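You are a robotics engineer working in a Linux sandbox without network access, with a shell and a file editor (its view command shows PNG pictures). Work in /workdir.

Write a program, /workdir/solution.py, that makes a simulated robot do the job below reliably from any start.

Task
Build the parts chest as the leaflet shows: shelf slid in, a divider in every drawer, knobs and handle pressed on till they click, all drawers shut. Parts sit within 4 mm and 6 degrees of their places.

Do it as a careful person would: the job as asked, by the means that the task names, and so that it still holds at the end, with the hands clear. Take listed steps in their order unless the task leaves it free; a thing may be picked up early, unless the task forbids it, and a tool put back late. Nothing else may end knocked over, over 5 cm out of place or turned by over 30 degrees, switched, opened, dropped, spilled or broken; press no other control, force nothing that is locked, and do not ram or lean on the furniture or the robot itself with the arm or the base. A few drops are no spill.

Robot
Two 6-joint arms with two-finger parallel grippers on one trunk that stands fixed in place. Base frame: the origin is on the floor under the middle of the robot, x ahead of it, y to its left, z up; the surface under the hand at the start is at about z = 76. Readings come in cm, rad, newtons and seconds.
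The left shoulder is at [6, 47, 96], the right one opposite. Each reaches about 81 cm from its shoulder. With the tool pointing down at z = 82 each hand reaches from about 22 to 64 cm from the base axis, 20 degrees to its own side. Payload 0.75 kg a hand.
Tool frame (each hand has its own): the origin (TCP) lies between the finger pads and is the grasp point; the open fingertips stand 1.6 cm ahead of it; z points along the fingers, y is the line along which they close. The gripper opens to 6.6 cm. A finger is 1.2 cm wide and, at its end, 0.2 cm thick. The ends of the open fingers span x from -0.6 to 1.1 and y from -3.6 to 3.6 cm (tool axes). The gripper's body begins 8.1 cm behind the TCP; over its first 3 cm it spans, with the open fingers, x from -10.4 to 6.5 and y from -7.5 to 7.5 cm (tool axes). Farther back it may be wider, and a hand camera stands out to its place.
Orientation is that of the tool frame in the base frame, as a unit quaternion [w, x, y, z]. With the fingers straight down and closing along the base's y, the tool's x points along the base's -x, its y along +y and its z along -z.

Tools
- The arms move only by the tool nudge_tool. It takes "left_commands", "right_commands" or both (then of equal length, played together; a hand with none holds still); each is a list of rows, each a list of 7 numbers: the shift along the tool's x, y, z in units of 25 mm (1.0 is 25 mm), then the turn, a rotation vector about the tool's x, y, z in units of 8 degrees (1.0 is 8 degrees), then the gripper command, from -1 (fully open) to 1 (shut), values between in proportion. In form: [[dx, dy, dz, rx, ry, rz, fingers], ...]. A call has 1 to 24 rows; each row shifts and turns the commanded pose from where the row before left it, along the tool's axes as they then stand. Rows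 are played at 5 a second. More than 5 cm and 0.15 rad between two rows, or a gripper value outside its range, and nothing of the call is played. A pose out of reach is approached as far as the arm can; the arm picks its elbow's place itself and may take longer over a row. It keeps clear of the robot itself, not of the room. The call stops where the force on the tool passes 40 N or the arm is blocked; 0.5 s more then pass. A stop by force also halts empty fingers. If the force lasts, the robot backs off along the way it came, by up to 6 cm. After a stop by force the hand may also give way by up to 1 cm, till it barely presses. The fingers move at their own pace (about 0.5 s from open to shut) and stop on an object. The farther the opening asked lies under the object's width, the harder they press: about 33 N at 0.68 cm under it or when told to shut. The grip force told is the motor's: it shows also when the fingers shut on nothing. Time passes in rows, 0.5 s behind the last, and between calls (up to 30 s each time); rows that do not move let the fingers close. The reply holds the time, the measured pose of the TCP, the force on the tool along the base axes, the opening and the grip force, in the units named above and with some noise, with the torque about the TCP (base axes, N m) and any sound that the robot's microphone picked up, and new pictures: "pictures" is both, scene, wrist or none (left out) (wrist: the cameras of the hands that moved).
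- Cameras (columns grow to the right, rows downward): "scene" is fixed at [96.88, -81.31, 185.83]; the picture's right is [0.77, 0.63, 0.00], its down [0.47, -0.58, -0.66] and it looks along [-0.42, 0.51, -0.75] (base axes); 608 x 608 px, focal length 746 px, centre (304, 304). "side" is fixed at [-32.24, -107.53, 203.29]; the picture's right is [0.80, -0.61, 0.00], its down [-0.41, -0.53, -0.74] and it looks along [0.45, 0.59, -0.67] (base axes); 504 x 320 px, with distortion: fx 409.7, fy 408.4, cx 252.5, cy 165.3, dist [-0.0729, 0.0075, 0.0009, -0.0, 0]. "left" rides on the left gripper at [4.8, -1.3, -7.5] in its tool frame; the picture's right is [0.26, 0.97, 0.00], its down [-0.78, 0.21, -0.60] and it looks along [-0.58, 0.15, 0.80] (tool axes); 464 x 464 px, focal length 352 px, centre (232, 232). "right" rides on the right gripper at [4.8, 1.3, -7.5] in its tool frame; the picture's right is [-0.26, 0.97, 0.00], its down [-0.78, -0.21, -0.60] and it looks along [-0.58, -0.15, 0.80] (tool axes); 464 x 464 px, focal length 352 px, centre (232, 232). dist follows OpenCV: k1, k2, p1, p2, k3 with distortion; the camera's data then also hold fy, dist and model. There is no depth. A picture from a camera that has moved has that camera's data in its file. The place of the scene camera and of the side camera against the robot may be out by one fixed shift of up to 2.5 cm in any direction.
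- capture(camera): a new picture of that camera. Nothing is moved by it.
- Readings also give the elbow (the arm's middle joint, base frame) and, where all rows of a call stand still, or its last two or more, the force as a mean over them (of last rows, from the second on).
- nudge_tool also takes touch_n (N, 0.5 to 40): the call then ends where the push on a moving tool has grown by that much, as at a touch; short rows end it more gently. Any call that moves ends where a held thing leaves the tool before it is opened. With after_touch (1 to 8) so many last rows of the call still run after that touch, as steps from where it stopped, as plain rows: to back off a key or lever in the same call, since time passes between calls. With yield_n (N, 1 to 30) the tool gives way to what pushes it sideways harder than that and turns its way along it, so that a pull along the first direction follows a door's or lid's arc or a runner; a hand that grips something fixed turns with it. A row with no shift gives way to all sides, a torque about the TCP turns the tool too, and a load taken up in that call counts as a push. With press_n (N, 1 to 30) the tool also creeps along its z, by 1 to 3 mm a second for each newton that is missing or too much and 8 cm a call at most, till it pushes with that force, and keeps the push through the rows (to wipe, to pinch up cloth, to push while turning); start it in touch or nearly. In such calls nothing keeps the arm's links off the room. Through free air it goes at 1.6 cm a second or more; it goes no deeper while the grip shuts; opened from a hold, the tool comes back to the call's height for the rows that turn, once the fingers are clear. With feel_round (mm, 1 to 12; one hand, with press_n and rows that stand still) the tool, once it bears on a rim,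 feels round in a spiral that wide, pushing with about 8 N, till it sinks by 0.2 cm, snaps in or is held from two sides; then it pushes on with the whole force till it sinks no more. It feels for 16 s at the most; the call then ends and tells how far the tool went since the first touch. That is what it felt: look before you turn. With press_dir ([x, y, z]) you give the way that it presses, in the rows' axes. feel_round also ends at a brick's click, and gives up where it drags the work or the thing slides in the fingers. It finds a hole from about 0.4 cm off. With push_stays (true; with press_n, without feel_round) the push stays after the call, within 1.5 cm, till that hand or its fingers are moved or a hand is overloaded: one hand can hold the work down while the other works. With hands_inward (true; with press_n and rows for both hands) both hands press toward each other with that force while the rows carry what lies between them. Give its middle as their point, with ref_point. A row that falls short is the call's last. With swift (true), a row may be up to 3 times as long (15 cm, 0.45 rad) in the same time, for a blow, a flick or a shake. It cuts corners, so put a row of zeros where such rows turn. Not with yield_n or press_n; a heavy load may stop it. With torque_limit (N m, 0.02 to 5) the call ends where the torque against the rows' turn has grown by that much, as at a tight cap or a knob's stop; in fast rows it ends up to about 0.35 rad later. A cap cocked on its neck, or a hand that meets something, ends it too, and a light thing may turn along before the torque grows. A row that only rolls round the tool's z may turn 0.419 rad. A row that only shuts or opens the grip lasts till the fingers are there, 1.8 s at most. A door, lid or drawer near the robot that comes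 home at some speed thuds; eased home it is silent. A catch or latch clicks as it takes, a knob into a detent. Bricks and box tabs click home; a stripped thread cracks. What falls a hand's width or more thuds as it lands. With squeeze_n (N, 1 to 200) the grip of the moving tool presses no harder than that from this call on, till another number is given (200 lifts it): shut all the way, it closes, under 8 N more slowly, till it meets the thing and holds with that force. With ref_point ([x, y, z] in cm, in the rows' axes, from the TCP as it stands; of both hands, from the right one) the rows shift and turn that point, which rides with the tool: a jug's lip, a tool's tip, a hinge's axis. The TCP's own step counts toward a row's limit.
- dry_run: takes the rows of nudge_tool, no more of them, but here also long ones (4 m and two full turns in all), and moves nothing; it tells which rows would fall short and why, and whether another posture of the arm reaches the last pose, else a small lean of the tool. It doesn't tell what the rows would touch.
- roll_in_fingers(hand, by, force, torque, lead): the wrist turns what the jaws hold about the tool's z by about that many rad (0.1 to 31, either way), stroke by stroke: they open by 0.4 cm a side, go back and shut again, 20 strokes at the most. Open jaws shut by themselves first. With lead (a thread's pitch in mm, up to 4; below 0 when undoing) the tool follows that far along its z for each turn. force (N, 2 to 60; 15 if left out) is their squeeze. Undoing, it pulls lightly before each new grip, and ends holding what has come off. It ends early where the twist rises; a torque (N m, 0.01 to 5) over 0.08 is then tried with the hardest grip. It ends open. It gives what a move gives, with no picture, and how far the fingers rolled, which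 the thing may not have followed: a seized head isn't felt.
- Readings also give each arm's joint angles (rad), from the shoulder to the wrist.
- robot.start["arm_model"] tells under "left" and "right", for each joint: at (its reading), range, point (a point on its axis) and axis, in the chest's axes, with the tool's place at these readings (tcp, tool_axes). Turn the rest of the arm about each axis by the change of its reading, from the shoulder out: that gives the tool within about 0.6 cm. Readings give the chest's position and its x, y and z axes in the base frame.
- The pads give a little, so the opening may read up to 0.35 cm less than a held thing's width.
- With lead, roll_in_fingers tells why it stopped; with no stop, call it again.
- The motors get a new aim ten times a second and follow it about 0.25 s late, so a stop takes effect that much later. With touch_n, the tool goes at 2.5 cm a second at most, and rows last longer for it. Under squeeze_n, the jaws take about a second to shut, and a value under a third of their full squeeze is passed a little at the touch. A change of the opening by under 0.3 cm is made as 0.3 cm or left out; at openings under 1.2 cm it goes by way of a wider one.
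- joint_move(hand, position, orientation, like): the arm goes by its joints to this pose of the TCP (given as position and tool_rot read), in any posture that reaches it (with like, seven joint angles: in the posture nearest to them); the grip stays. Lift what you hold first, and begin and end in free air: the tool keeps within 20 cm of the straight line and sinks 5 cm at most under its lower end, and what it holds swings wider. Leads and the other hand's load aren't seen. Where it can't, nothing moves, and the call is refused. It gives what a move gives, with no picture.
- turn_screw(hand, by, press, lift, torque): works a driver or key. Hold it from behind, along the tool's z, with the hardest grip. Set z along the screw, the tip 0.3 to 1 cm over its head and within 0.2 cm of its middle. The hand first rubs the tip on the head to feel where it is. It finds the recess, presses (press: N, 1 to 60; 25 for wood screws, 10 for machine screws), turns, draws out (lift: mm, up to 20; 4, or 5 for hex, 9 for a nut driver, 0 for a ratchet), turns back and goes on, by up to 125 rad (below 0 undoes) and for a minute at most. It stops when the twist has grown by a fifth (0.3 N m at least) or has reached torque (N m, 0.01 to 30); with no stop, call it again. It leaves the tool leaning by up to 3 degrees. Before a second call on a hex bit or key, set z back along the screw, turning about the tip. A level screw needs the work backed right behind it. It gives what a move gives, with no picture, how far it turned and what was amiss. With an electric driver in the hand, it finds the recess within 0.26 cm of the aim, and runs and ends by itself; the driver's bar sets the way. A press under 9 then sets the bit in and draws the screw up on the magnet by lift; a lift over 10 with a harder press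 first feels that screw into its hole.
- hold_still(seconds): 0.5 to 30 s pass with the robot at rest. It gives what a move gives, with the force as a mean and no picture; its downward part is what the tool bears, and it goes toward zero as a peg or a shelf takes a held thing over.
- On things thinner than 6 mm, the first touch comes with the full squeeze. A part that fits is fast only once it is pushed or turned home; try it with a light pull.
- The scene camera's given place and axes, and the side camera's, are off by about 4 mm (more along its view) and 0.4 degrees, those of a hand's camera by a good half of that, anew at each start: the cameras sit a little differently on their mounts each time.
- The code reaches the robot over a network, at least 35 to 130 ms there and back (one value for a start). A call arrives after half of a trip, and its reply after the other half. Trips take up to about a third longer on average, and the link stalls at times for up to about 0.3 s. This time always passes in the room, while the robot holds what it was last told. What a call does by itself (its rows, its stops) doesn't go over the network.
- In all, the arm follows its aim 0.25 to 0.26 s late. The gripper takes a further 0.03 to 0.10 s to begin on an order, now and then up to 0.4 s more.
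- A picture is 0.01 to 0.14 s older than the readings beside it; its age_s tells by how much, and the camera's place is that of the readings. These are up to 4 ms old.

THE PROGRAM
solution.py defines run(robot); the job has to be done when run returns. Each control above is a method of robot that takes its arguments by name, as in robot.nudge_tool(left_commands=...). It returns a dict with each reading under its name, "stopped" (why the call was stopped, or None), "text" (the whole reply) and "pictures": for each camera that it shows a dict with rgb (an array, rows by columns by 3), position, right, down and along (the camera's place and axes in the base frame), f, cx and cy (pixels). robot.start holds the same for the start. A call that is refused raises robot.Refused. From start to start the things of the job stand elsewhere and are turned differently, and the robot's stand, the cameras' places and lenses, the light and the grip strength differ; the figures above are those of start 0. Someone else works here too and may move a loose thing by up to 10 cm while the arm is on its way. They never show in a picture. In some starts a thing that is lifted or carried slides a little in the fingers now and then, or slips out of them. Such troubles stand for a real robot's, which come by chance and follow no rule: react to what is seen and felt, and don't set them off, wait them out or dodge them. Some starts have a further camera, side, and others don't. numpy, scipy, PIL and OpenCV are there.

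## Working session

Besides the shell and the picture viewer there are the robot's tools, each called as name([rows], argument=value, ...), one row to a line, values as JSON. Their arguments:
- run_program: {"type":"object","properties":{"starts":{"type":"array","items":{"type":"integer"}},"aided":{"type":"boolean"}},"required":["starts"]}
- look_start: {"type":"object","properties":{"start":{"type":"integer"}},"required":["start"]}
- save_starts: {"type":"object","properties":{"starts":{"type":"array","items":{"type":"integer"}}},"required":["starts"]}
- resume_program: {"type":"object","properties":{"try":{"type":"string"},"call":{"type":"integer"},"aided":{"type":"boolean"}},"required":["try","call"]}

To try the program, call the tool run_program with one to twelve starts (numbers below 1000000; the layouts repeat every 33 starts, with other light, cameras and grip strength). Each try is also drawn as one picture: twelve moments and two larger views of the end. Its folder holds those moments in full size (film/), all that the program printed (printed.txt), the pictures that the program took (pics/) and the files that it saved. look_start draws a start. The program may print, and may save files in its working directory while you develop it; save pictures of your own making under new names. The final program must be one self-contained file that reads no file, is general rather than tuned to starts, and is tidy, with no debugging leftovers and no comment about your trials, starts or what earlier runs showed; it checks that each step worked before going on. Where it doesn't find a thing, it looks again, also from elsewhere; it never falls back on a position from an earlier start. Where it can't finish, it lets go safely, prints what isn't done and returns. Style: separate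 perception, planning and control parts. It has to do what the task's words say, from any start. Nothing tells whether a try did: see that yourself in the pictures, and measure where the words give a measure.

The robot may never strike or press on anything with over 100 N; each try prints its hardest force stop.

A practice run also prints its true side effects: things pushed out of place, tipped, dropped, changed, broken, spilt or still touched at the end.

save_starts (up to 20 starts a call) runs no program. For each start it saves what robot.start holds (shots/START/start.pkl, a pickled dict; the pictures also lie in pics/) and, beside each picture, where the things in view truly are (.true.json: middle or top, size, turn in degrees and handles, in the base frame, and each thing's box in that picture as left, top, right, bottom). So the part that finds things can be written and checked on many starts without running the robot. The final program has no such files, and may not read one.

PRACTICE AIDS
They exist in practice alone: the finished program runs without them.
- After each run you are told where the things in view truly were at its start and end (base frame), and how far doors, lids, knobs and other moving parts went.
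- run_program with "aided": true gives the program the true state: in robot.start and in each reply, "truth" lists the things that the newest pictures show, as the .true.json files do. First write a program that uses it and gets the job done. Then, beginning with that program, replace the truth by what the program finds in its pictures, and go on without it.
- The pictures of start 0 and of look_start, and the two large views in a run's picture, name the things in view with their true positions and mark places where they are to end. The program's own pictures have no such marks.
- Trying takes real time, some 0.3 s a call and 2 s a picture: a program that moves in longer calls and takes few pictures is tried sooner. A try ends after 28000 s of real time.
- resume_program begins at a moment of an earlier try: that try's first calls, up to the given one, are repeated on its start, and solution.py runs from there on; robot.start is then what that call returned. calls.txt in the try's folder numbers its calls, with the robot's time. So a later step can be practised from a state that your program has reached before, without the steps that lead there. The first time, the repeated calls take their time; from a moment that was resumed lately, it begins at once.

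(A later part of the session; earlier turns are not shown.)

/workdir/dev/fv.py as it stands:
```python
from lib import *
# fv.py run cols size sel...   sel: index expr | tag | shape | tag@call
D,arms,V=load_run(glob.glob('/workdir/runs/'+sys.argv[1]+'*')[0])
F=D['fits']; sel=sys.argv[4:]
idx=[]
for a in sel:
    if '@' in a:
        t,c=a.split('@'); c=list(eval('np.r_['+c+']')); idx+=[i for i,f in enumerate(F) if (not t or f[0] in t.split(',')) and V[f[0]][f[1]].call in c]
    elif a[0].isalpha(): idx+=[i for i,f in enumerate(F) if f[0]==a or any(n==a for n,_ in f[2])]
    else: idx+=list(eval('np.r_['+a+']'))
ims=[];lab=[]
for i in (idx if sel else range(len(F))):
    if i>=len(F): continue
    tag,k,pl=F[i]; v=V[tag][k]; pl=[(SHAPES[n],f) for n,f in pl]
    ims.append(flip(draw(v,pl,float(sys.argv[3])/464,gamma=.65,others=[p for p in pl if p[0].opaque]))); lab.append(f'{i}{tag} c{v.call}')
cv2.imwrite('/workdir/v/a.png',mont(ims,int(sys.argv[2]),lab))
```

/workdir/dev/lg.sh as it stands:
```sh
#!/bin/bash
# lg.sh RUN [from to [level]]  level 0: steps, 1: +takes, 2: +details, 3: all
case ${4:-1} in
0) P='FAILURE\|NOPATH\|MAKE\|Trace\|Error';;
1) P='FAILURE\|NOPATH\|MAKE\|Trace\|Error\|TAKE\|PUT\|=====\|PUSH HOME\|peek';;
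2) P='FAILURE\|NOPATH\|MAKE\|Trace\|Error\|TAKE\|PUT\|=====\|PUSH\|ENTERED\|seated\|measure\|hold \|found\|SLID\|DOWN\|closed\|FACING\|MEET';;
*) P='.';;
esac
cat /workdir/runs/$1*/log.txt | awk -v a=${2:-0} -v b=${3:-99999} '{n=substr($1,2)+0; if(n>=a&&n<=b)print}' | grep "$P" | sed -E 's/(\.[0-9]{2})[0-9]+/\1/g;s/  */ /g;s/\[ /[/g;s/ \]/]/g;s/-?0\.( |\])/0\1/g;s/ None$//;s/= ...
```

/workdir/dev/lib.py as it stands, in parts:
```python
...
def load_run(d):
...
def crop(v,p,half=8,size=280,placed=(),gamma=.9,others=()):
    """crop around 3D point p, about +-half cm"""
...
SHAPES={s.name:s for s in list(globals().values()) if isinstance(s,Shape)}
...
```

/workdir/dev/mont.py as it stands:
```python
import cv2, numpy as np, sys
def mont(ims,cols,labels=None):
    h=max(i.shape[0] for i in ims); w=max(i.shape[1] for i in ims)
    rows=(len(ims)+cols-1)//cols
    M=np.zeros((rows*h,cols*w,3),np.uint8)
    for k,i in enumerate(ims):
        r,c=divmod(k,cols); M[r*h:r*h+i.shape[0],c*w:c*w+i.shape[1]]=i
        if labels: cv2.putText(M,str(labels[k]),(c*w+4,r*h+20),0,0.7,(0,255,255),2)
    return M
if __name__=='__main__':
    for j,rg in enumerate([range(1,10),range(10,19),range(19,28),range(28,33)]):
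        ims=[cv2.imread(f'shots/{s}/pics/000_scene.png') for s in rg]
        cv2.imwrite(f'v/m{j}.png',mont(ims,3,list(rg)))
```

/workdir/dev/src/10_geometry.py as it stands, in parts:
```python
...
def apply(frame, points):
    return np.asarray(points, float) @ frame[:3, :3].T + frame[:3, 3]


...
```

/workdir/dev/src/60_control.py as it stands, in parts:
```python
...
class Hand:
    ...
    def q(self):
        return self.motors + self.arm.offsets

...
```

run_program(starts=[4,27,1,10], aided=true)

```text
start 4: the program ran to its end; ended at 2743 s after 1285 calls; force stops 0; side effects: chest knob5 on the floor; picture: runs/021_start4/film.png
truly, at the start (base frame, cm): chest case middle [58.0, 8.3, 81.3], turned -93.0 degrees; ribbed shelf middle [68.7, -25.1, 77.9], turned 91.0 degrees; small steel drawer middle [45.0, 43.2, 77.8], turned -83.0 degrees; drawer divider middle [52.2, -16.2, 78.4], turned -97.0 degrees; small steel drawer middle [41.6, 32.0, 77.8], turned -90.0 degrees; drawer divider middle [51.8, -19.4, 78.4], turned -97.0 degrees; small steel drawer middle [42.5, 22.5, 77.8], turned -68.0 degrees; drawer divider middle [51.4, -22.6, 78.4], turned -97.0 degrees; small steel drawer middle [65.5, 43.7, 77.8], turned -66.0 degrees; drawer divider middle [51.0, -25.7, 78.4], turned -97.0 degrees; small steel drawer middle [57.3, 32.4, 77.8], turned -80.0 degrees; drawer divider middle [50.6, -28.9, 78.4], turned -97.0 degrees; small steel drawer middle [55.7, 23.7, 77.8], turned -80.0 degrees; drawer divider middle [50.2, -32.1, 78.4], turned -97.0 degrees; red knob middle [44.5, -7.9, 76.8], turned -130.0 degrees; red knob middle [39.3, -7.3, 76.9], turned 95.0 degrees
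truly, at the end (base frame, cm): chest case middle [56.1, 4.9, 81.3], turned -75.0 degrees; ribbed shelf middle [56.2, 4.8, 82.2], turned 105.0 degrees; small steel drawer middle [44.0, 19.2, 77.8], turned 119.0 degrees; drawer divider middle [48.1, 1.3, 77.8], turned -90.0 degrees; small steel drawer middle [44.4, 31.2, 77.8], turned -31.0 degrees; drawer divider middle [43.8, 19.0, 77.8], turned -151.0 degrees; small steel drawer middle [44.7, 57.8, 77.8], turned 29.0 degrees; drawer divider middle [56.4, 51.1, 77.8], turned -31.0 degrees; small steel drawer middle [48.1, 1.6, 77.8], turned -180.0 degrees; drawer divider middle [54.4, 31.3, 77.8], turned 89.0 degrees; small steel drawer middle [54.4, 31.0, 77.8], turned -1.0 degrees; drawer divider middle [44.4, 31.4, 77.8], turned 59.0 degrees; small steel drawer middle [56.7, 50.9, 77.8], turned 59.0 degrees; drawer divider middle [44.5, 58.0, 77.8], turned -61.0 degrees; red knob middle [58.9, -8.0, 76.9], turned -23.0 degrees; red knob middle [42.0, 27.2, 77.8], turned -31.0 degrees
1285 calls 14 failures; left 11

start 27: the program ran to its end; ended at 1248 s after 631 calls; force stops 0; side effects: none; picture: runs/021_start27/film.png
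truly, at the start (base frame, cm): chest case middle [52.7, -6.8, 81.3], turned -94.0 degrees; ribbed shelf middle [68.4, -29.1, 77.9], turned -97.0 degrees; small steel drawer middle [46.8, 34.8, 77.8], turned -89.0 degrees; drawer divider middle [52.5, -20.6, 78.4], turned -96.0 degrees; small steel drawer middle [47.8, 26.2, 77.8], turned -81.0 degrees; drawer divider middle [52.2, -23.8, 78.4], turned -96.0 degrees; small steel drawer middle [41.5, 17.1, 77.8], turned -79.0 degrees; drawer divider middle [51.9, -26.9, 78.4], turned -96.0 degrees; small steel drawer middle [64.3, 37.8, 77.8], turned -55.0 degrees; drawer divider middle [51.5, -30.1, 78.4], turned -96.0 degrees; small steel drawer middle [59.8, 26.5, 77.8], turned -91.0 degrees; drawer divider middle [51.2, -33.3, 78.4], turned -96.0 degrees; small steel drawer middle [59.0, 14.8, 77.8], turned -67.0 degrees; drawer divider middle [50.9, -36.5, 78.4], turned -96.0 degrees; red knob middle [37.6, -33.5, 76.8], turned 148.0 degrees; red knob middle [41.7, -43.5, 76.9], turned -123.0 degrees
truly, at the end (base frame, cm): chest case middle [52.7, -6.8, 81.3], turned -94.0 degrees; ribbed shelf middle [52.7, -6.8, 82.2], turned -93.0 degrees; small steel drawer middle [44.2, 33.8, 77.8], turned -91.0 degrees; drawer divider middle [52.2, -21.0, 78.4], turned -96.0 degrees; small steel drawer middle [44.3, 49.7, 77.8], turned -90.0 degrees; drawer divider middle [59.4, -39.2, 76.1], turned 59.0 degrees; small steel drawer middle [54.2, 41.6, 77.8], turned 59.0 degrees; drawer divider middle [43.8, 17.5, 77.8], turned 30.0 degrees; small steel drawer middle [46.2, 7.6, 77.8], turned -150.0 degrees; drawer divider middle [44.5, 33.8, 77.8], turned 179.0 degrees; small steel drawer middle [44.1, 17.6,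 77.8], turned 119.0 degrees; drawer divider middle [44.6, 49.7, 77.8], turned 180.0 degrees; small steel drawer middle [56.0, 19.8, 77.8], turned -150.0 degrees; drawer divider middle [54.0, 41.8, 77.8], turned -31.0 degrees; red knob middle [37.6, -33.5, 76.8], turned 148.0 degrees; red knob middle [41.7, -43.5, 76.9], turned -123.0 degrees
631 calls 7 failures; left 16

start 1: the program ran to its end; ended at 1212 s after 747 calls; force stops 0; side effects: none; picture: runs/021_start1/film.png
truly, at the start (base frame, cm): chest case middle [57.2, -12.3, 81.3], turned -99.0 degrees; ribbed shelf middle [62.7, -42.6, 78.3], turned -92.0 degrees; small steel drawer middle [42.6, 19.8, 77.8], turned -96.0 degrees; drawer divider middle [53.0, -38.3, 78.4], turned -89.0 degrees; small steel drawer middle [43.7, 12.0, 77.8], turned -89.0 degrees; drawer divider middle [53.0, -41.5, 78.4], turned -89.0 degrees; small steel drawer middle [47.4, 3.2, 77.8], turned -74.0 degrees; drawer divider middle [53.1, -44.7, 78.4], turned -89.0 degrees; small steel drawer middle [56.8, 21.9, 77.8], turned -82.0 degrees; drawer divider middle [53.1, -47.9, 78.4], turned -89.0 degrees; small steel drawer middle [58.5, 12.2, 77.8], turned -88.0 degrees; drawer divider middle [53.2, -51.1, 78.4], turned -89.0 degrees; small steel drawer middle [59.2, 4.1, 77.8], turned -96.0 degrees; drawer divider middle [53.2, -54.3, 78.4], turned -89.0 degrees; red knob middle [48.4, -30.9, 76.8], turned -85.0 degrees; red knob middle [48.4, -21.3, 76.8], turned 179.0 degrees
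truly, at the end (base frame, cm): chest case middle [57.4, -12.3, 81.3], turned -98.0 degrees; ribbed shelf middle [57.5, -12.3, 82.2], turned -98.0 degrees; small steel drawer middle [43.6, 18.2, 77.8], turned 121.0 degrees; drawer divider middle [43.9, 6.4, 77.8], turned 2.0 degrees; small steel drawer middle [53.8, 16.7, 77.8], turned 2.0 degrees; drawer divider middle [45.2, 50.6, 77.8], turned 89.0 degrees; small steel drawer middle [51.2, 38.5, 77.8], turned 1.0 degrees; drawer divider middle [51.2, 38.8, 77.8], turned 91.0 degrees; small steel drawer middle [41.3, 38.4, 77.8], turned 0.0 degrees; drawer divider middle [53.8, 17.0, 77.8], turned -88.0 degrees; small steel drawer middle [45.1, 50.4, 77.8], turned -1.0 degrees; drawer divider middle [43.4, 18.1, 77.8], turned -149.0 degrees; small steel drawer middle [43.6, 6.4, 77.8], turned -88.0 degrees; drawer divider middle [41.4, 38.8, 77.8], turned 90.0 degrees; red knob middle [50.5, -6.1, 76.9], turned 36.0 degrees; red knob middle [48.4, -21.3, 76.8], turned 179.0 degrees
747 calls 8 failures; left 13

start 10: the program ran to its end; ended at 932 s after 335 calls; force stops 0; side effects: none; picture: runs/021_start10/film.png
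truly, at the start (base frame, cm): chest case middle [54.4, -2.6, 81.3], turned 105.0 degrees; ribbed shelf middle [64.4, -34.2, 78.1], turned 110.0 degrees; small steel drawer middle [44.5, 42.4, 77.8], turned -101.0 degrees; drawer divider middle [52.0, -17.0, 78.4], turned -90.0 degrees; small steel drawer middle [45.8, 30.8, 77.8], turned -81.0 degrees; drawer divider middle [52.0, -20.2, 78.4], turned -90.0 degrees; small steel drawer middle [46.8, 23.1, 77.8], turned -94.0 degrees; drawer divider middle [52.0, -23.4, 78.4], turned -90.0 degrees; small steel drawer middle [63.5, 43.2, 77.8], turned -111.0 degrees; drawer divider middle [52.0, -26.6, 78.4], turned -90.0 degrees; small steel drawer middle [58.0, 34.0, 77.8], turned -79.0 degrees; drawer divider middle [52.0, -29.8, 78.4], turned -90.0 degrees; small steel drawer middle [59.7, 21.9, 77.8], turned -109.0 degrees; drawer divider middle [52.0, -33.0, 78.4], turned -90.0 degrees; red knob middle [37.3, -31.5, 76.8], turned -146.0 degrees; red knob middle [44.6, 13.5, 76.9], turned -20.0 degrees
truly, at the end (base frame, cm): chest case middle [49.9, -50.0, 81.3], turned -15.0 degrees; ribbed shelf middle [68.0, -60.3, 76.7], turned 90.0 degrees; small steel drawer middle [44.5, 42.4, 77.8], turned -101.0 degrees; drawer divider middle [52.0, -17.0, 78.4], turned -90.0 degrees; small steel drawer middle [45.8, 30.8, 77.8], turned -81.0 degrees; drawer divider middle [52.0, -20.2, 78.4], turned -90.0 degrees; small steel drawer middle [46.8, 23.1, 77.8], turned -94.0 degrees; drawer divider middle [52.0, -23.4, 78.4], turned -90.0 degrees; small steel drawer middle [63.5, 43.2, 77.8], turned -111.0 degrees; drawer divider middle [52.0, -26.6, 78.4], turned -90.0 degrees; small steel drawer middle [58.0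, 34.0, 77.8], turned -79.0 degrees; drawer divider middle [52.0, -29.8, 78.4], turned -90.0 degrees; small steel drawer middle [59.7, 21.9, 77.8], turned -109.0 degrees; drawer divider middle [52.0, -33.0, 78.4], turned -90.0 degrees; red knob middle [37.3, -31.5, 76.8], turned -146.0 degrees; red knob middle [44.6, 13.5, 76.9], turned -20.0 degrees
335 calls 7 failures; left 21
```

```bash
cd /workdir/dev; for s in 10 27 1 4; do echo "-- $s"; W=170 ./lg.sh 021_start$s/ 0 9999 0 2>/dev/null | head -0; W=160 ./lg.sh 021_start$s 0 9999 0 | head -0; done; sed -i 's#runs/$1\*/log.txt#runs/$1/log.txt#' lg.sh; for s in 10 27 1 4; do echo "-- $s"; W=150 ./lg.sh 021_start$s 0 9999 0 | sed 's/>travel>go>plan_path//' | awk '{k=$0; sub(/^[0-9]+ /,"",k); sub(/cpu.*/,"",k); if(c[k]++<2)print}' | head -14; done
```

```text
-- 10
-- 27
-- 1
-- 4
-- 10
49 FAILURE the case is not seen where it was fit_shelf>slide_in>enter>attempts>sight cpu10 w74
91 FAILURE the case is not seen where it was fit_shelf>slide_in>enter>attempts>sight cpu12 w124
-- 27
126 MAKE ROOM for drawer drawer
220 MAKE ROOM for drawer drawer
400 MAKE ROOM for drawer handle
447 NOPATH right True p[52. -24. 82.] z[0.5 -0.1 -0.9] q[0.6 0.5 1.7 -0.6 0.6 1.2] clear[0.6] gap51
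447 NOPATH p[47. 8. 85.] z[-0.4 -0.2 -0.9] q[0.9 nan nan nan nan nan] clear[1.4] gap24
447 FAILURE no clear path for the right hand fit_divider>plan_path cpu34 w465
468 NOPATH right True p[52. -24. 86.] z[0.5 0 -0.9] q[0.6 0.5 1.7 -0.6 0.6 1.1] clear[1.4] gap50
468 NOPATH p[47. 8. 85.] z[-0.4 -0.2 -0.9] q[0.9 nan nan nan nan nan] clear[1.4] gap24
468 FAILURE no clear path for the right hand fit_divider>plan_path cpu35 w518
489 NOPATH right True p[52. -24. 84.] z[0.5 -0.1 -0.9] q[0.6 0.5 1.7 -0.6 0.6 1.1] clear[1.4] gap50
489 NOPATH p[47. 8. 85.] z[-0.4 -0.2 -0.9] q[0.9 nan nan nan nan nan] clear[1.4] gap23
510 NOPATH right True p[52. -24. 85.] z[0.5 0 -0.9] q[0.6 0.5 1.7 -0.6 0.6 1.1] clear[1.4] gap51
531 NOPATH right True p[52. -24. 85.] z[0.5 -0.1 -0.9] q[0.6 0.5 1.7 -0.6 0.6 1.1] clear[1.4] gap50
552 NOPATH right True p[51. -24. 85.] z[0.5 -0.1 -0.9] q[0.6 0.5 1.7 -0.6 0.6 1.1] clear[1.4] gap50
-- 1
64 MAKE ROOM for drawer drawer
141 MAKE ROOM for drawer drawer
220 FAILURE the drawer is not where it was fit_divider>shift>carry>take>close_on>measure cpu20 w235
557 FAILURE the knob has moved out of the hand's reach fit_knob>fetch>take>close_on cpu36 w582
725 FAILURE the knob does not go in fit_knob>attempts cpu41 w723
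727 FAILURE no room to put down the knob regroup>put_down>plan_put cpu41 w724
729 FAILURE no room to put down the knob regroup>put_down>plan_put cpu41 w725
738 NOPATH right False p[49. -7. 79.] z[0.1 0.5 -0.8] q[0.6 0.8 1.4 0.7 0.6 -2.] clear[] gap6
738 NOPATH p[30 -38. 104.] z[0 0 -1.] q[0.4 -0.3 2. 0 1.5 0.1] clear[1.4] gap39
-- 4
81 MAKE ROOM for drawer handle
582 FAILURE the knob has slid too far back between the fingers fit_knob cpu36 w614
630 FAILURE the fingers missed the knob fit_knob>fetch>take>close_on cpu39 w675
735 FAILURE the fingers missed the knob fit_knob>fetch>take>close_on cpu45 w776
823 FAILURE the knob is not where it was fit_knob>fetch>take>close_on>measure cpu51 w860
1108 FAILURE the knob has moved out of the hand's reach fit_knob>fetch>shift>carry>take>close_on cpu70 w1144
1139 FAILURE the knob has moved out of the hand's reach fit_knob>fetch>shift>carry>take>close_on cpu74 w1187
1179 FAILURE the knob has moved out of the hand's reach fit_knob>fetch>take>close_on cpu77 w1233
```

```bash
cd /workdir/dev; ./lg.sh 021_start10 20 50 3 | grep -v "confirm\|found\|steer\|at grip\|closed\|trust" | cut -c1-110; python3 fv.py 021_start10 2 400 o,w@40:50 2>&1 | tail -1; cat src/40*
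```

```text
20 calibration 0.05 3545
20 handles [(array([54.13, 14.02, 76.62, -107.18, 93.5]), 0.86, 220)]
22 = fitting a shelf cpu8 w48
22 TAKE case right [0 4. 10.19] 240 35 0.0 [54.21 -2.18 76. -164.56 0]
23 measure case [54.27 -2.11 75.99 -164.67 0.08] [-0.08 -0.04 -0.01 0 0.08 -0.1] 0.81 56
26 measure case [54.26 -2.1 75.97 -164.68 0.04] [0.01 -0.02 -0.03 0.01 0.04 -0.01] 0.86 53
33 hold case [-0.45 -0.08 -0.03 0.04 0.25 -4.47] 0.87 35 1
33 PUT case [49.55 -50 76. 75. 0]
34 hold case [0.26 1.12 -0.42 6.02 -2.33 -2.67] 0.76 39 1
38 measure case [49.65 -49.79 76.07 74.82 0.12] [0.05 0.17 0.07 -0.04 0.11 -0.36] 0.92 50
38 TAKE shelf right [-2.7 2.79 0.61] 0 25 8 [64.19 -33.7 77.29 19.89 8.92]
39 measure shelf [64.1 -33.72 77.5 19.81 8.84] [-0.07 0.03 0.21 0.21 0.61 -0.17] 0.95 48
43 measure shelf [64.13 -33.72 77.51 19.88 8.64] [0.02 0 0.01 -0.23 -0.01 0.07] 0.87 49
46 hold shelf [0.15 -0.05 0.1 -0.29 0.21 -0.23] 0.87 30 1
49 sighting shelf right [0 0.01 -0.17 0.31 1.96 0.01] 0.79 32
49 sighting case right [0 0 0 0 0 0] 0.0 0
49 FAILURE the case is not seen where it was fit_shelf>slide_in>enter>attempts>sight cpu10 w74
ValueError: max() iterable argument is empty
# ---------------------------------------------------------------------------
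# Perception: fitting a shape's edges to pictures
# ---------------------------------------------------------------------------

PROFILE = np.arange(-40, 41)
RANDOM = np.random.default_rng(0)


class Solids:
    """The boxes of several placed shapes, for rays and distances."""

    def __init__(self, placed):
        placed = list(placed)
        self.centres = np.reshape([point for shape, frame in placed for point in apply(frame, shape.centres)], (-1, 3))
        self.halves = np.reshape([half for shape, _ in placed for half in shape.halves], (-1, 3))
        self.axes = np.reshape([frame[:3, :3] for shape, frame in placed for _ in shape.halves], (-1, 3, 3))

    def local(self, points, chosen=slice(None)):
        return (points[None] - self.centres[chosen, None]) @ self.axes[chosen]

    def hide(self, eye, points, slack=0.04):
        """Which points lie behind a box as seen from the eye."""
        start = self.local(eye[None])
        ways = self.local(points) - start + 1e-9
        halves = np.maximum(self.halves - slack, 0.02)[:, None]
        first, second = (-halves - start) / ways, (halves - start) / ways
        enter, leave = np.minimum(first, second).max(2), np.maximum(first, second).min(2)
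        return np.any((enter < leave) & (enter < 0.995) & (leave > 0), axis=0)


def lump_outlines(lumps, view):
    """Places and spans of the outlines of round bodies; the nearer ones hide the farther."""
    points, spans, hulls = [], [], []
    for lump in sorted(lumps, key=lambda cloud: np.linalg.norm(cloud.mean(0) - view.camera[:3, 3])):
        pixels = view.project(lump)[0].astype(np.float32)
        order = cv2.convexHull(pixels, returnPoints=False).ravel()
        for first, second in zip(order, np.roll(order, 1)):
            middle = tuple(map(float, (pixels[first] + pixels[second]) / 2))
            if all(cv2.pointPolygonTest(hull, middle, True) < -1 for hull in hulls):
                points.append((lump[first] + lump[second]) / 2)
                spans.append(lump[second] - lump[first])
        hulls.append(pixels[order])
    return np.array(points), np.array(spans)


def seen_pieces(shape, frame, view, solids):
    """Places and spans of the pieces of a shape's edges that a picture can show."""
    eye = view.camera[:3, 3]
    points, spans = apply(frame, shape.points), shape.spans @ frame[:3, :3].T
    across = cross(spans, points - eye)
    points = points + across * (shape.radii / (np.linalg.norm(across, axis=1) + 1e-9))[:, None]
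    if shape.lumps:
        outline = lump_outlines([apply(frame, lump) for lump in shape.lumps], view)
        points, spans = np.vstack([points, outline[0]]), np.vstack([spans, outline[1]])
    seen = view.shows(points) | view.shows_in_hand(points)
    seen[seen] = ~solids.hide(eye, points[seen])
    return points[seen], spans[seen]


def edge_profiles(shape, frame, views, others, ways):
    """For each piece of edge: how edge-like the picture is across it, and how the ways of moving shift it.

    Shifts are in steps of the profile, which are a pixel or less apart for small ways.
    """
    solids = Solids(list(others) + [(shape, frame)] * shape.opaque)
    strengths, slopes, steps = [np.zeros((0, len(PROFILE)))], [np.zeros((0, len(ways)))], [np.zeros(0)]
    for view in views:
        points, spans = seen_pieces(shape, frame, view, solids)
        pixels = view.project(points)[0]
        along = view.project(points + spans / 2)[0] - view.project(points - spans / 2)[0]
        lengths = np.linalg.norm(along, axis=1)
        long = lengths > 1.5
        if not long.any():
            continue
        points, pixels, along = points[long], pixels[long], along[long]
        normals = along[:, ::-1] * (1, -1) / lengths[long, None]
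        moves = ways[:, None, :3] + cross(ways[:, None, 3:], (points - frame[:3, 3])[None])
        slope = 100 * np.sum((view.project(points + moves / 100)[0] - pixels) * normals, axis=2).T
        step = np.maximum(0.4, np.linalg.norm(slope, axis=1) * 2.5 / PROFILE[-1])
        samples = (pixels[:, None, None] + (normals * step[:, None])[:, None, None] * PROFILE[:, None]
                   + along[:, None, None] * np.linspace(-0.4, 0.4, 5)[:, None, None]).astype(np.float32)
        samples = samples.reshape(-1, len(PROFILE), 2)
        tones = cv2.remap(view.tones, samples, None, cv2.INTER_LINEAR, borderMode=cv2.BORDER_REPLICATE)
        change = np.gradient(tones.reshape(len(points), 5, -1, 3).mean(1), axis=1)
        contrast = np.linalg.norm(change, axis=2) / np.minimum(step, 1.0)[:, None]
        clear = cv2.remap(view.clear, samples, None, cv2.INTER_NEAREST).reshape(len(points), 5, -1).min(1)
        clear[~view.shows(points)] = 1
        strengths.append(np.where(clear > 0, contrast / (contrast + 0.06), 0.3))
        slopes.append(slope / step[:, None])
        steps.append(step)
    return np.vstack(strengths).astype(np.float32), np.vstack(slopes), np.concatenate(steps)


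def sample_profiles(strengths, shifts):
    """Each profile's strength at a number of shifts."""
    rows = np.broadcast_to(np.arange(len(strengths), dtype=np.float32)[:, None], shifts.shape)
    return cv2.remap(strengths, (shifts + PROFILE[-1]).astype(np.float32), np.ascontiguousarray(rows),
                     cv2.INTER_LINEAR, borderMode=cv2.BORDER_REPLICATE)


def best_move(strengths, slopes, count):
    """The mix of the ways of moving that lays the pieces on the strongest edges, by an annealed search."""
    size = slopes.shape[1]
    curvature = slopes.T @ slopes / len(slopes)
    guesses = np.vstack([np.zeros(size), RANDOM.normal(size=(3 * count, size))])
    for blur in (4.0, 2.8, 2.0, 1.4, 1.0, 0.7, 0.4, 0.2, 0.1):
        smooth = cv2.GaussianBlur(strengths, (0, 1), max(blur / 2, 0.5))
        scores = sample_profiles(smooth, slopes @ guesses.T).sum(0) - 0.15 * np.sum(guesses ** 2, axis=1)
        best = guesses[np.argsort(-scores)[:count // 16]]
        stride = np.linalg.cholesky(np.linalg.inv(curvature * size / blur ** 2 + np.eye(size) * 16 / blur))
        guesses = np.vstack([best, np.repeat(best, 15, axis=0) + RANDOM.normal(size=(15 * len(best), size)) @ stride.T])
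    return best.mean(0)


def fit_edges(shape, frame, views, ways, others=(), rounds=(1.0, 0.25), count=320):
    """Lays a shape onto its edges in the pictures.

    ways are the twists, one standard deviation long, by which it may be off. Returns the pose,
    the share of the visible pieces that found an edge, and the number of those pieces.
    """
    ways = np.array(ways, float)
    for scale in rounds:
        strengths, slopes, _ = edge_profiles(shape, frame, views, others, ways * scale)
        if len(slopes) < 6:
            return frame, 0.0, 0
        frame = nudged(frame, best_move(strengths, slopes, count) @ ways * scale)
    return (frame, *edge_support(shape, frame, views, others))


def found_edges(strengths):
    """For each profile, how clearly it has an edge in its middle, from 0 to 1."""
    here = strengths[:, PROFILE[-1] - 2:PROFILE[-1] + 3].max(1)
    return np.clip((here - np.median(strengths, axis=1)) / 0.25, 0, 1)


def edge_support(shape, frame, views, others=()):
    strengths = edge_profiles(shape, frame, views, others, np.zeros((1, 6)))[0]
    return (float(found_edges(strengths).mean()), len(strengths)) if len(strengths) else (0.0, 0)


def fit_widely(shape, frame, views, ways, others=()):
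    """Like fit_edges, but a poor fit is tried again from farther off."""
    fit = fit_edges(shape, frame, views, ways, others)
    if fit[1] < 0.8 and fit[2] >= 12:
        wide = fit_edges(shape, frame, views, ways, others, (2.2, 0.6, 0.2), 640)
        if wide[1] > fit[1] + 0.1 and wide[2] > 0.6 * fit[2]:
            return wide
    return fit


def fit_together(sightings):
    """The one mix of ways that best explains several sightings (shape, frame, view, others, ways).

    Each sighting tells how the same ways show in it. Also returns the support and the count of each.
    """
    measured, qualities = [], []
    for shape, frame, view, others, ways in sightings:
        fitted, support, count = fit_widely(shape, frame, [view], np.linalg.qr(ways, mode="r"), others)
        log("  sighting", shape.name, view.arm.side, dd(frame, fitted), round(support, 2), count)
        shot("s", view, [(shape, fitted)])
        qualities.append((support, count))
        if support > 0.5:
            strengths, slopes, steps = edge_profiles(shape, fitted, [view], others, np.eye(6) / 1000)
            rows = slopes * (1000 / 1.5 * steps * found_edges(strengths))[:, None]
            measured.append((rows @ ways.T, rows @ difference(frame, fitted)))
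    mix, trust = np.zeros(len(sightings[0][4])), np.ones(len(measured))
    for _ in range(6):
        mix = np.linalg.solve(np.eye(len(mix)) + sum(t * rows.T @ rows for t, (rows, _) in zip(trust, measured)),
                              0 * mix + sum(t * rows.T @ seen for t, (rows, seen) in zip(trust, measured)))
        trust = [1 / (1 + np.sum((rows @ mix - seen) ** 2) / 10) for rows, seen in measured]
    log("  trust", np.round(trust, 2), round(mix @ mix, 1))
    return mix, qualities


def ways_about(ways, start, end):
    """Twists about one frame's origin, told about another's."""
    ways = np.array(ways, float)
    return np.c_[ways[:, :3] + cross(ways[:, 3:], end[:3, 3] - start[:3, 3]), ways[:, 3:]]


def free_ways(shift, turn):
    return np.diag([shift] * 3 + [turn] * 3)


def level_ways(shift, turn):
    return [np.r_[X * shift, 0, 0, 0], np.r_[Y * shift, 0, 0, 0], np.r_[0, 0, 0, Z * turn]]


def tilting_ways(lift, tilt):
    return [np.r_[Z * lift, 0, 0, 0], np.r_[0, 0, 0, X * tilt], np.r_[0, 0, 0, Y * tilt]]


def held_ways(tool, frame, slide, swivel, wobble=1.0 * DEG):
    """A thing between the pads may slide along them and swivel on them, but hardly move otherwise."""
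    x, y, z = tool[:3, :3].T
    lever = frame[:3, 3] - apply(tool, Z * 0.8)
    return ([np.r_[shift, 0, 0, 0] for shift in (x * slide, y * 0.04, z * slide)]
            + [np.r_[cross(turn, lever), turn] for turn in (x * wobble, y * swivel, z * wobble)])
```

```bash
cd /workdir/dev; ./lg.sh 021_start1 545 727 3 | grep -v "confirm\|found\|steer\|at grip\|trust\|sighting\|handles" | sed 's/\[[^]]*heard/heard/' | cut -c1-125 | head -70
```

```text
547 PUT drawer [45.9 50 76. 90 0]
548 hold drawer [0.01 -0.06 -0.04 0 -0.44 0.95] 0.87 81 1
552 measure drawer [45.78 49.8 75.96 88.66 0.19] [-0.07 0.1 -0.04 0.01 -0.19 -1.14] 0.89 100
552 = fitting a knob cpu35 w577
552 TAKE knob right [-0.8 0 -0.41] 0 22 0.0 [43.82 -27.13 76.8 -98.14 0]
554 measure knob [43.88 -27.11 76.89 -95.16 0.04] [-0.03 0.05 0.09 0.03 -0.03 2.98] 1.0 38
557 measure knob [44.72 -26.52 76.4 -7.29 0.05] [-0.66 0.78 -0.4 -0.01 0.05 87.87] 0.78 42
557 FAILURE the knob has moved out of the hand's reach fit_knob>fetch>take>close_on cpu36 w582
583 = fitting a knob cpu37 w616
583 TAKE knob right [-0.8 0 -0.41] 0 22 0.0 [47.85 -31.23 76.8 170.75 0]
585 measure knob [47.78 -31.26 76.84 172.86 0.02] [0.06 0.04 0.04 0 0.02 2.11] 1.0 38
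589 measure knob [49.4 -31.42 76.82 -5.45 0.03] [-1.62 -0.04 0.02 0.04 0.02 -178.31] 0.63 54
595 closed 1.56
596 hold knob [0.11 0.03 0.23 0.14 0.16 -0.36] 0.82 28 1
596 MEET [44.9 0 82.5 120 22.5] [0 0 0 -45. 0 0]
597 TAKE drawer left [2.6 0 1.4] 180 42 0.0 [43.86 27.91 76. -149.91 0]
598 measure drawer [44.06 27.99 76. -149.93 0.21] [-0.21 0.03 0 -0.04 -0.2 -0.02] 0.93 89
603 measure drawer [44.04 27.93 76.03 -150.09 0.18] [0.05 0.05 0.03 -0.06 -0.16 -0.16] 0.91 89
605 closed 5.1
606 hold drawer [-0.05 0.02 0.08 0.54 0.2 -0.01] 0.92 81 1
608 hold drawer [0.04 -0.02 -0.06 -0.48 -0.21 0.02] 0.89 81 1
610 SIGHT knob lead [-3.85 -0.26 0.34] rot [-0.33 0.03 0.32] ERR [0.93 0.07 -0.04]
618 SIGHT knob lead [-2.22 -0.11 -0.19] rot [-0.05 0 0.15] ERR [1.06 -0.02 -0.1]
622 SIGHT knob lead [-1.6 -0.04 0.12] rot [-0.12 -0.21 -0.27] ERR [1.01 -0.03 -0.07]
630 SIGHT knob lead [-0.25 -0.05 -0.17] rot [0.16 0.17 0.05] ERR [1.01 -0.08 -0.07]
630 ENTERED 0.55 of 0.6 [-0.05 -0.17]
631 PUSH 5 [47.38 -4.14 84.33] [-2.6 -8.4 2.3] []
632 PUSH 10 [47.43 -4.15 84.32] [2.1 -10.1 -0.8] []
633 PUSH 14 [47.4 -4.16 84.3] [5.5 -13.1 1.6] []
634 PUSH 18 [47.48 -4.1 84.31] [11.4 -12.7 1.] []
635 PUSH 22 [47.51 -4.19 84.33] [-0.4 -0.4 0.7] ['stopped in row 3 (right hand): the arm was blocked; the commanded pose is n
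636 PUSH 0 [47.52 -4.19 84.34] [-0.3 0.3 -0.7] []
638 SIGHT knob lead [-2. -0.14 -0.01] rot [-0.35 -0.21 -0.05] ERR [1.02 0.01 -0.03]
640 SIGHT knob lead [-1.6 0 -0.01] rot [-0.14 0.35 0.04] ERR [1.01 0.02 -0.07]
645 SIGHT knob lead [-0.08 -0.07 0] rot [-0.29 0.35 0.12] ERR [1.1 0.11 -0.01]
645 ENTERED 0.72 of 0.6 [-0.07 0]
646 PUSH 5 [47.36 -4.08 84.43] [-4.2 -9.6 1.] []
647 PUSH 10 [47.48 -4. 84.46] [7.5 -4.7 0.7] []
648 PUSH 14 [47.48 -4.01 84.49] [2.7 -15.3 1.1] []
649 PUSH 18 [47.51 -4.02 84.49] [11.8 -12.6 2.7] []
650 PUSH 22 [47.48 -4.05 84.52] [-0.3 -0.5 0.3] ['stopped in row 3 (right hand): the arm was blocked; the commanded pose is n
651 PUSH 0 [47.5 -4.05 84.52] [-1. 0.3 -0.1] []
653 SIGHT knob lead [-2.02 0.01 -0.01] rot [0.01 -0.34 -0.36] ERR [1.04 -0.04 -0.01]
660 SIGHT knob lead [-1.62 0.12 0.07] rot [-0.1 -0.07 0.14] ERR [1.02 -0.06 0.03]
668 SIGHT knob lead [-0.29 0.13 -0.13] rot [0.39 0.27 0.12] ERR [1.05 -0.05 -0.05]
668 ENTERED 0.51 of 0.6 [0.13 -0.13]
669 PUSH 5 [47.35 -4.07 84.45] [-1.3 -7.2 0.6] []
670 PUSH 10 [47.42 -4.01 84.46] [6.6 -5.7 1.] []
671 PUSH 14 [47.41 -4.03 84.45] [4.7 -13.2 -0.1] []
672 PUSH 18 [47.46 -4.05 84.46] [7.1 -16.7 -0.1] []
673 PUSH 22 [47.44 -4.08 84.49] [-0.8 0.3 0.5] ['stopped in row 3 (right hand): the arm was blocked; the commanded pose is no
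674 PUSH 0 [47.44 -4.08 84.49] [-0.4 -0.7 0.5] []
676 SIGHT knob lead [-1.62 0.05 -0.05] rot [0.02 -0.71 0.38] ERR [1.3 0.04 -0.04]
681 SIGHT knob lead [-1.58 -0.09 0.07] rot [-0.12 -0.13 0.07] ERR [1.3 0.03 -0.07]
684 SIGHT knob lead [-0.02 -0.07 -0.03] rot [-0.01 0.27 0.35] ERR [1.42 0 -0.01]
684 ENTERED 0.78 of 0.6 [-0.07 -0.03]
685 PUSH 5 [47.56 -3.94 84.46] [-3.7 -8.6 1.7] []
686 PUSH 10 [47.64 -3.93 84.49] [4.3 -7.4 0.8] []
687 PUSH 14 [47.62 -3.94 84.51] [4.3 -13.2 0.6] []
688 PUSH 18 [47.73 -3.88 84.52] [6.5 -17.2 1.2] []
689 PUSH 22 [47.78 -3.88 84.56] [-1.7 -2.4 0.9] ['stopped in row 3 (right hand): the arm was blocked; the commanded pose is n
690 PUSH 0 [47.8 -3.89 84.58] [-3.6 -2.5 0.8] []
692 SIGHT knob lead [-1.82 -0.11 0.2] rot [0.25 -0.76 -0.51] ERR [1.28 -0.11 -0.03]
697 SIGHT knob lead [-1.58 0.02 0.15] rot [-0.04 -0.15 0.03] ERR [1.34 -0.08 -0.01]
702 SIGHT knob lead [-0.22 -0.01 0.09] rot [-0.13 0.18 0.02] ERR [1.36 -0.02 -0.08]
702 ENTERED 0.58 of 0.6 [-0.01 0.09]
703 PUSH 5 [47.79 -3.91 84.59] [-0.4 -5.3 0.5] []
704 PUSH 10 [47.8 -3.88 84.59] [1.1 -9.8 0.4] []
705 PUSH 14 [47.79 -3.88 84.61] [2.9 -13.7 0.9] []
706 PUSH 18 [47.81 -3.84 84.65] [4.3 -16.1 1.1] []
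```

```bash
cd /workdir/dev; cat > kv.py <<'E'
from lib import *
# kv.py run cols size half sel(tag@calls) : crops about the (last) placed thing
D,arms,V=load_run('/workdir/runs/'+sys.argv[1]); ims=[];lab=[]
for a in sys.argv[5:]:
    t,c=a.split('@'); name=None
    if '/' in c: c,name=c.split('/')
    C=list(eval('np.r_['+c+']'))
    for tag,k,pl in D['fits']:
        v=V[tag][k]
        if tag in t.split(',') and v.call in C and (name is None or any(n==name for n,_ in pl)):
            pl=[(SHAPES[n],f) for n,f in pl]; s,F=[p for p in pl if p[0].name==name][-1] if name else pl[0]
            ims.append(crop(v,apply(F,s.middle),float(sys.argv[4]),int(sys.argv[3]),pl,.7,[q for q in pl if q[0].opaque])); lab.append(f'{tag}{v.call}{v.arm.side[0]}')
cv2.imwrite('/workdir/v/a.png',mont(ims,int(sys.argv[2]),lab))
E
python3 kv.py 021_start1 4 220 2.6 m,h@554:597/knob s@610,630/knob
```

```text
(no output)
```

View /workdir/v/a.png

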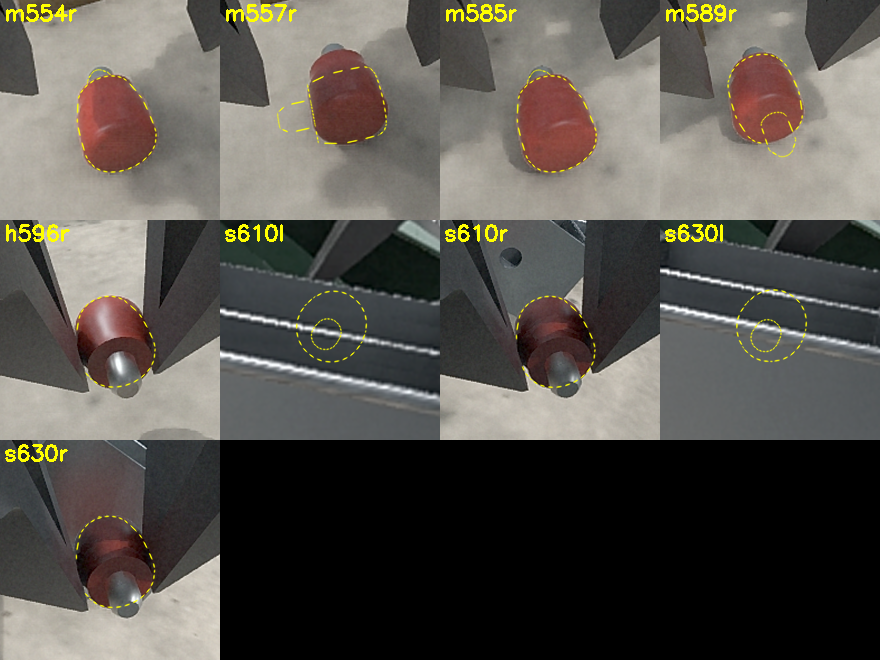

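```bash
cd /workdir/dev; ./lg.sh 021_start4 500 1285 2 | grep -v "found\|drawer\|PUSH\|MEET\|closed 1.5\|closed 5" | sed 's/\[[^]]*heard/heard/;s/cpu.*//' | awk '/^[0-9]+ (measure|hold) knob/{print $1,$2,$(NF-8),$(NF-7),$(NF-6),$(NF-5),$(NF-4),$(NF-3),$(NF-2),$(NF-1),$NF; next}{print}' | cut -c1-95 | head -64; grep -c snap ../runs/021_start4/log.txt
```

```text
513 ENTERED 0.18 of 0.6 [-0.04 -0.01]
525 ENTERED 0.59 of 0.6 [0.04 -0.04]
537 = fitting a knob 
537 TAKE knob right [-0.8 0 -0.41] 0 22 0.0 [55.74 -44.13 76.8 -136.99 0]
540 measure 0.07] [-1.57 0.15 0.02 -0.08 0.06 172.32] 0.65 52
545 measure 0.02] [-1.71 0 0.12 -0.02 -0.01 -174.35] 0.98 54
553 hold [-0.14 0.02 -0.04 0.21 0.79 -0.36] 0.97 30 1
582 ENTERED 0.3 of 0.6 [0.01 -0.05]
582 FAILURE the knob has slid too far back between the fingers fit_knob 
584 PUT knob [37.55 -12. 76.8 0 0]
585 hold [-0.01 0 0.01 0.11 -4.04 -0.34] 0.99 37 1
589 measure 0.01] [0.08 -0.43 0.01 0 -0.01 -2.29] 0.95 38
618 = fitting a knob 
618 TAKE knob right [-0.8 0 -0.41] 0 22 0.0 [44.13 -6.8 76.8 129.27 0]
619 measure 0.03] [-0.06 -0.03 0.05 -0.02 -0.03 -2.11] 1.0 38
624 measure 0.03] [-0.85 -0.88 0 -0.02 -0.02 -100.54] 0.69 37
630 closed 0.0
630 FAILURE the fingers missed the knob fit_knob>fetch>take>close_on 
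656 = fitting a knob 
656 TAKE knob right [-0.8 0 -0.41] 0 22 0.0 [37.8 -12.29 76.8 -0.78 0]
657 measure 0.01] [-0.08 0.02 0.03 0.01 -0.01 -1.54] 1.0 37
659 measure 0.01] [0 0.04 0.01 -0.01 0.01 2.08] 1.0 37
666 hold [-0.08 0.03 0.2 0.07 -3.24 -0.16] 1.0 36 1
691 ENTERED 0.47 of 0.6 [0.01 -0.09]
704 = fitting a knob 
704 TAKE knob right [-1.1 0 -0.41] 180 22 0.0 [61.38 -39.93 76.8 -144.39 0]
706 measure 0.01] [0.06 -0.13 0.12 0.01 0 -1.47] 0.97 53
711 measure 0.02] [0 0.01 0.12 -0.01 0.02 -0.35] 0.95 54
717 hold [0.16 -0.05 0.16 -0.12 -2.04 -0.31] 0.98 53 1
717 PUT knob [53.55 -42. 76.8 90 0]
718 hold [0.01 0.02 -0.03 -0.05 -0.49 0.52] 0.9 53 1
722 measure 0.03] [-0.17 0.05 0.05 0 -0.03 0.57] 0.94 53
722 TAKE knob right [-0.8 0 -0.41] 0 22 0.0 [53.66 -42.06 76.8 90.68 0]
724 measure 0.02] [0.05 0.05 0.01 -0.01 0.02 0.79] 0.99 38
727 measure 0.01] [-0.9 -0.82 -0.16 -0.01 -0.01 -97.66] 0.78 37
735 closed 2.36
735 FAILURE the fingers missed the knob fit_knob>fetch>take>close_on 
761 = fitting a knob 
761 TAKE knob right [-0.8 0 -0.41] 0 22 0.0 [54.14 -43.67 76.8 -5.67 0]
762 measure 0.01] [-0.23 0.88 -0.05 -0.01 -0.01 91.99] 1.0 35
767 measure 0.03] [-0.7 -0.7 -0.14 -0.02 -0.02 -97.14] 0.71 37
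776 closed 1.94
776 FAILURE the fingers missed the knob fit_knob>fetch>take>close_on 
802 = fitting a knob 
802 TAKE knob right [-0.95 0 -0.6] 0 0 0.0 [55.5 -43. 76.8 98.11 0]
803 measure 0.01] [0.02 0.04 0 -0.01 0 3.28] 0.97 37
808 measure 0.01] [0.01 0.03 0 0 0.01 -0.06] 0.99 37
814 hold [-0.05 0 0.18 0.08 -4.27 -1.37] 0.98 40 1
814 PUT knob [51.55 -42. 76.8 60 0]
815 hold [-0.01 0.01 0.03 0.01 -0.4 0.14] 0.99 39 1
819 measure 0.02] [-0.02 -0.29 -0.01 0 0.01 0.46] 0.96 38
819 TAKE knob right [-0.8 0 -0.41] 0 22 0.0 [51.97 -42.18 76.8 60.6 0]
820 measure 0.01] [-0.01 0.03 0.01 0 0.01 -0.19] 0.99 38
823 measure 0.01] [-0.61 -0.9 -0.01 0 0 -67.16] 0.57 36
823 FAILURE the knob is not where it was fit_knob>fetch>take>close_on>measure 
849 = fitting a knob 
849 TAKE knob right [-0.8 0 -0.41] 0 22 0.0 [51.97 -42.19 76.8 61.01 0]
850 measure 0.03] [0 -0.02 0.02 0.02 0.02 -2.81] 1.0 38
854 measure 0.04] [0.08 -0.2 -0.08 -0.03 -0.02 -28.42] 0.68 37
862 closed 0.0
862 FAILURE the fingers missed the knob fit_knob>fetch>take>close_on 
888 = fitting a knob 
888 TAKE knob right [-1.1 0 -0.41] 180 22 0.0 [55.74 -39.55 76.8 -139.78 0]
889 measure 0.02] [0.06 -0.06 0.11 0.01 -0.01 -1.04] 0.98 51
3
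```

```bash
cd /workdir/dev; ./lg.sh 021_start4 495 583 3 | grep "SIGHT\|ENTER\|PUSH\|steer\|MEET\|TAKE d\|sighting knob r" | sed 's/\[[^]]*heard/heard/;s/ rot .*ERR/ ERR/' | cut -c1-100 | head -60;  python3 kv.py 021_start4 4 220 2.6 o@505:526,570:583/knob
```

```text
498 sighting knob right [-0.13 -0.01 0.05 -0.05 0.28 -0.14] 0.97 31
498 SIGHT knob lead [-4.05 0.25 0.34] ERR [-0.16 -0.05 0.15]
505 steer [0.1 0.07 -0.06]
506 sighting knob right [0.07 -0.01 -0.06 0.04 -0.09 -1.17] 0.97 30
506 SIGHT knob lead [-2.07 0.17 -0.03] ERR [0.02 -0.11 0.04]
507 steer [-0.05 0.04 -0.03]
508 sighting knob right [0.04 -0.02 -0.02 0.03 -0.52 -1.01] 0.97 32
508 SIGHT knob lead [-1.62 0.03 -0.05] ERR [0.01 -0.08 0.09]
511 steer [-0.09 0.02 -0.02]
513 sighting knob right [-0.02 -0.01 0.03 0.06 -0.28 -1.02] 0.96 28
513 SIGHT knob lead [-0.62 -0.04 -0.01] ERR [0.11 0.01 0.16]
513 ENTERED 0.18 of 0.6 [-0.04 -0.01]
515 sighting knob right [0.01 -0.01 -0.02 -0.02 -0.03 -0.85] 0.97 31
515 SIGHT knob lead [-1.74 -0.18 0.05] ERR [0.01 -0.06 0.1]
521 steer [0.08 0.01 0.04]
522 sighting knob right [0.01 -0.01 0 -0.06 0 -0.84] 0.97 31
522 SIGHT knob lead [-1.49 0 0.07] ERR [0.14 -0.06 0.06]
523 steer [0 -0.05 0.05]
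525 sighting knob right [0.01 -0.01 -0.01 0.05 -0.68 -0.57] 0.93 28
525 SIGHT knob lead [-0.21 0.04 -0.04] ERR [0.07 0.07 0.1]
525 ENTERED 0.59 of 0.6 [0.04 -0.04]
526 PUSH 5 [41.7 -4.12 86.4] [-6.7 -7.7 1.] []
527 PUSH 10 [41.66 -4.09 86.41] [-13. -16.4 0.8] []
528 PUSH 14 [41.8 -4.03 86.44] [-4.2 -9.9 1.3] heard: snap']
529 PUSH 0 [41.73 -4.06 86.42] [-1.8 -2.6 1.1] []
553 MEET [44.55 0 85. 60 22.5] [0 0 0 45. 0 0]
555 TAKE drawer left [2.6 0 1.4] 180 42 0.0 [45.61 57.92 76. 149.66 0]
566 sighting knob right [-0.15 -0.01 0.08 0 0.66 -0.47] 0.94 31
566 SIGHT knob lead [-4.04 -0.07 0.22] ERR [-1.89 -0.37 10.59]
572 steer [0.02 0.1 -0.02]
573 sighting knob right [0.02 -0.01 -0.02 -0.03 0.88 -0.96] 1.0 28
573 SIGHT knob lead [-2.12 0.13 -0.05] ERR [0.02 -0.16 10.32]
574 steer [-0.09 -0.03 -0.05]
575 sighting knob right [-0.04 0 0.03 -0.06 0.87 -0.61] 1.0 28
575 SIGHT knob lead [-1.66 -0.04 -0.06] ERR [0.48 -0.31 10.3]
580 steer [0.07 -0.01 0.01]
582 sighting knob right [-0.01 -0.01 0.01 -0.04 -0.08 -0.6] 0.97 29
582 SIGHT knob lead [-0.5 0.01 -0.05] ERR [1.51 -0.32 10.31]
582 ENTERED 0.3 of 0.6 [0.01 -0.05]
```

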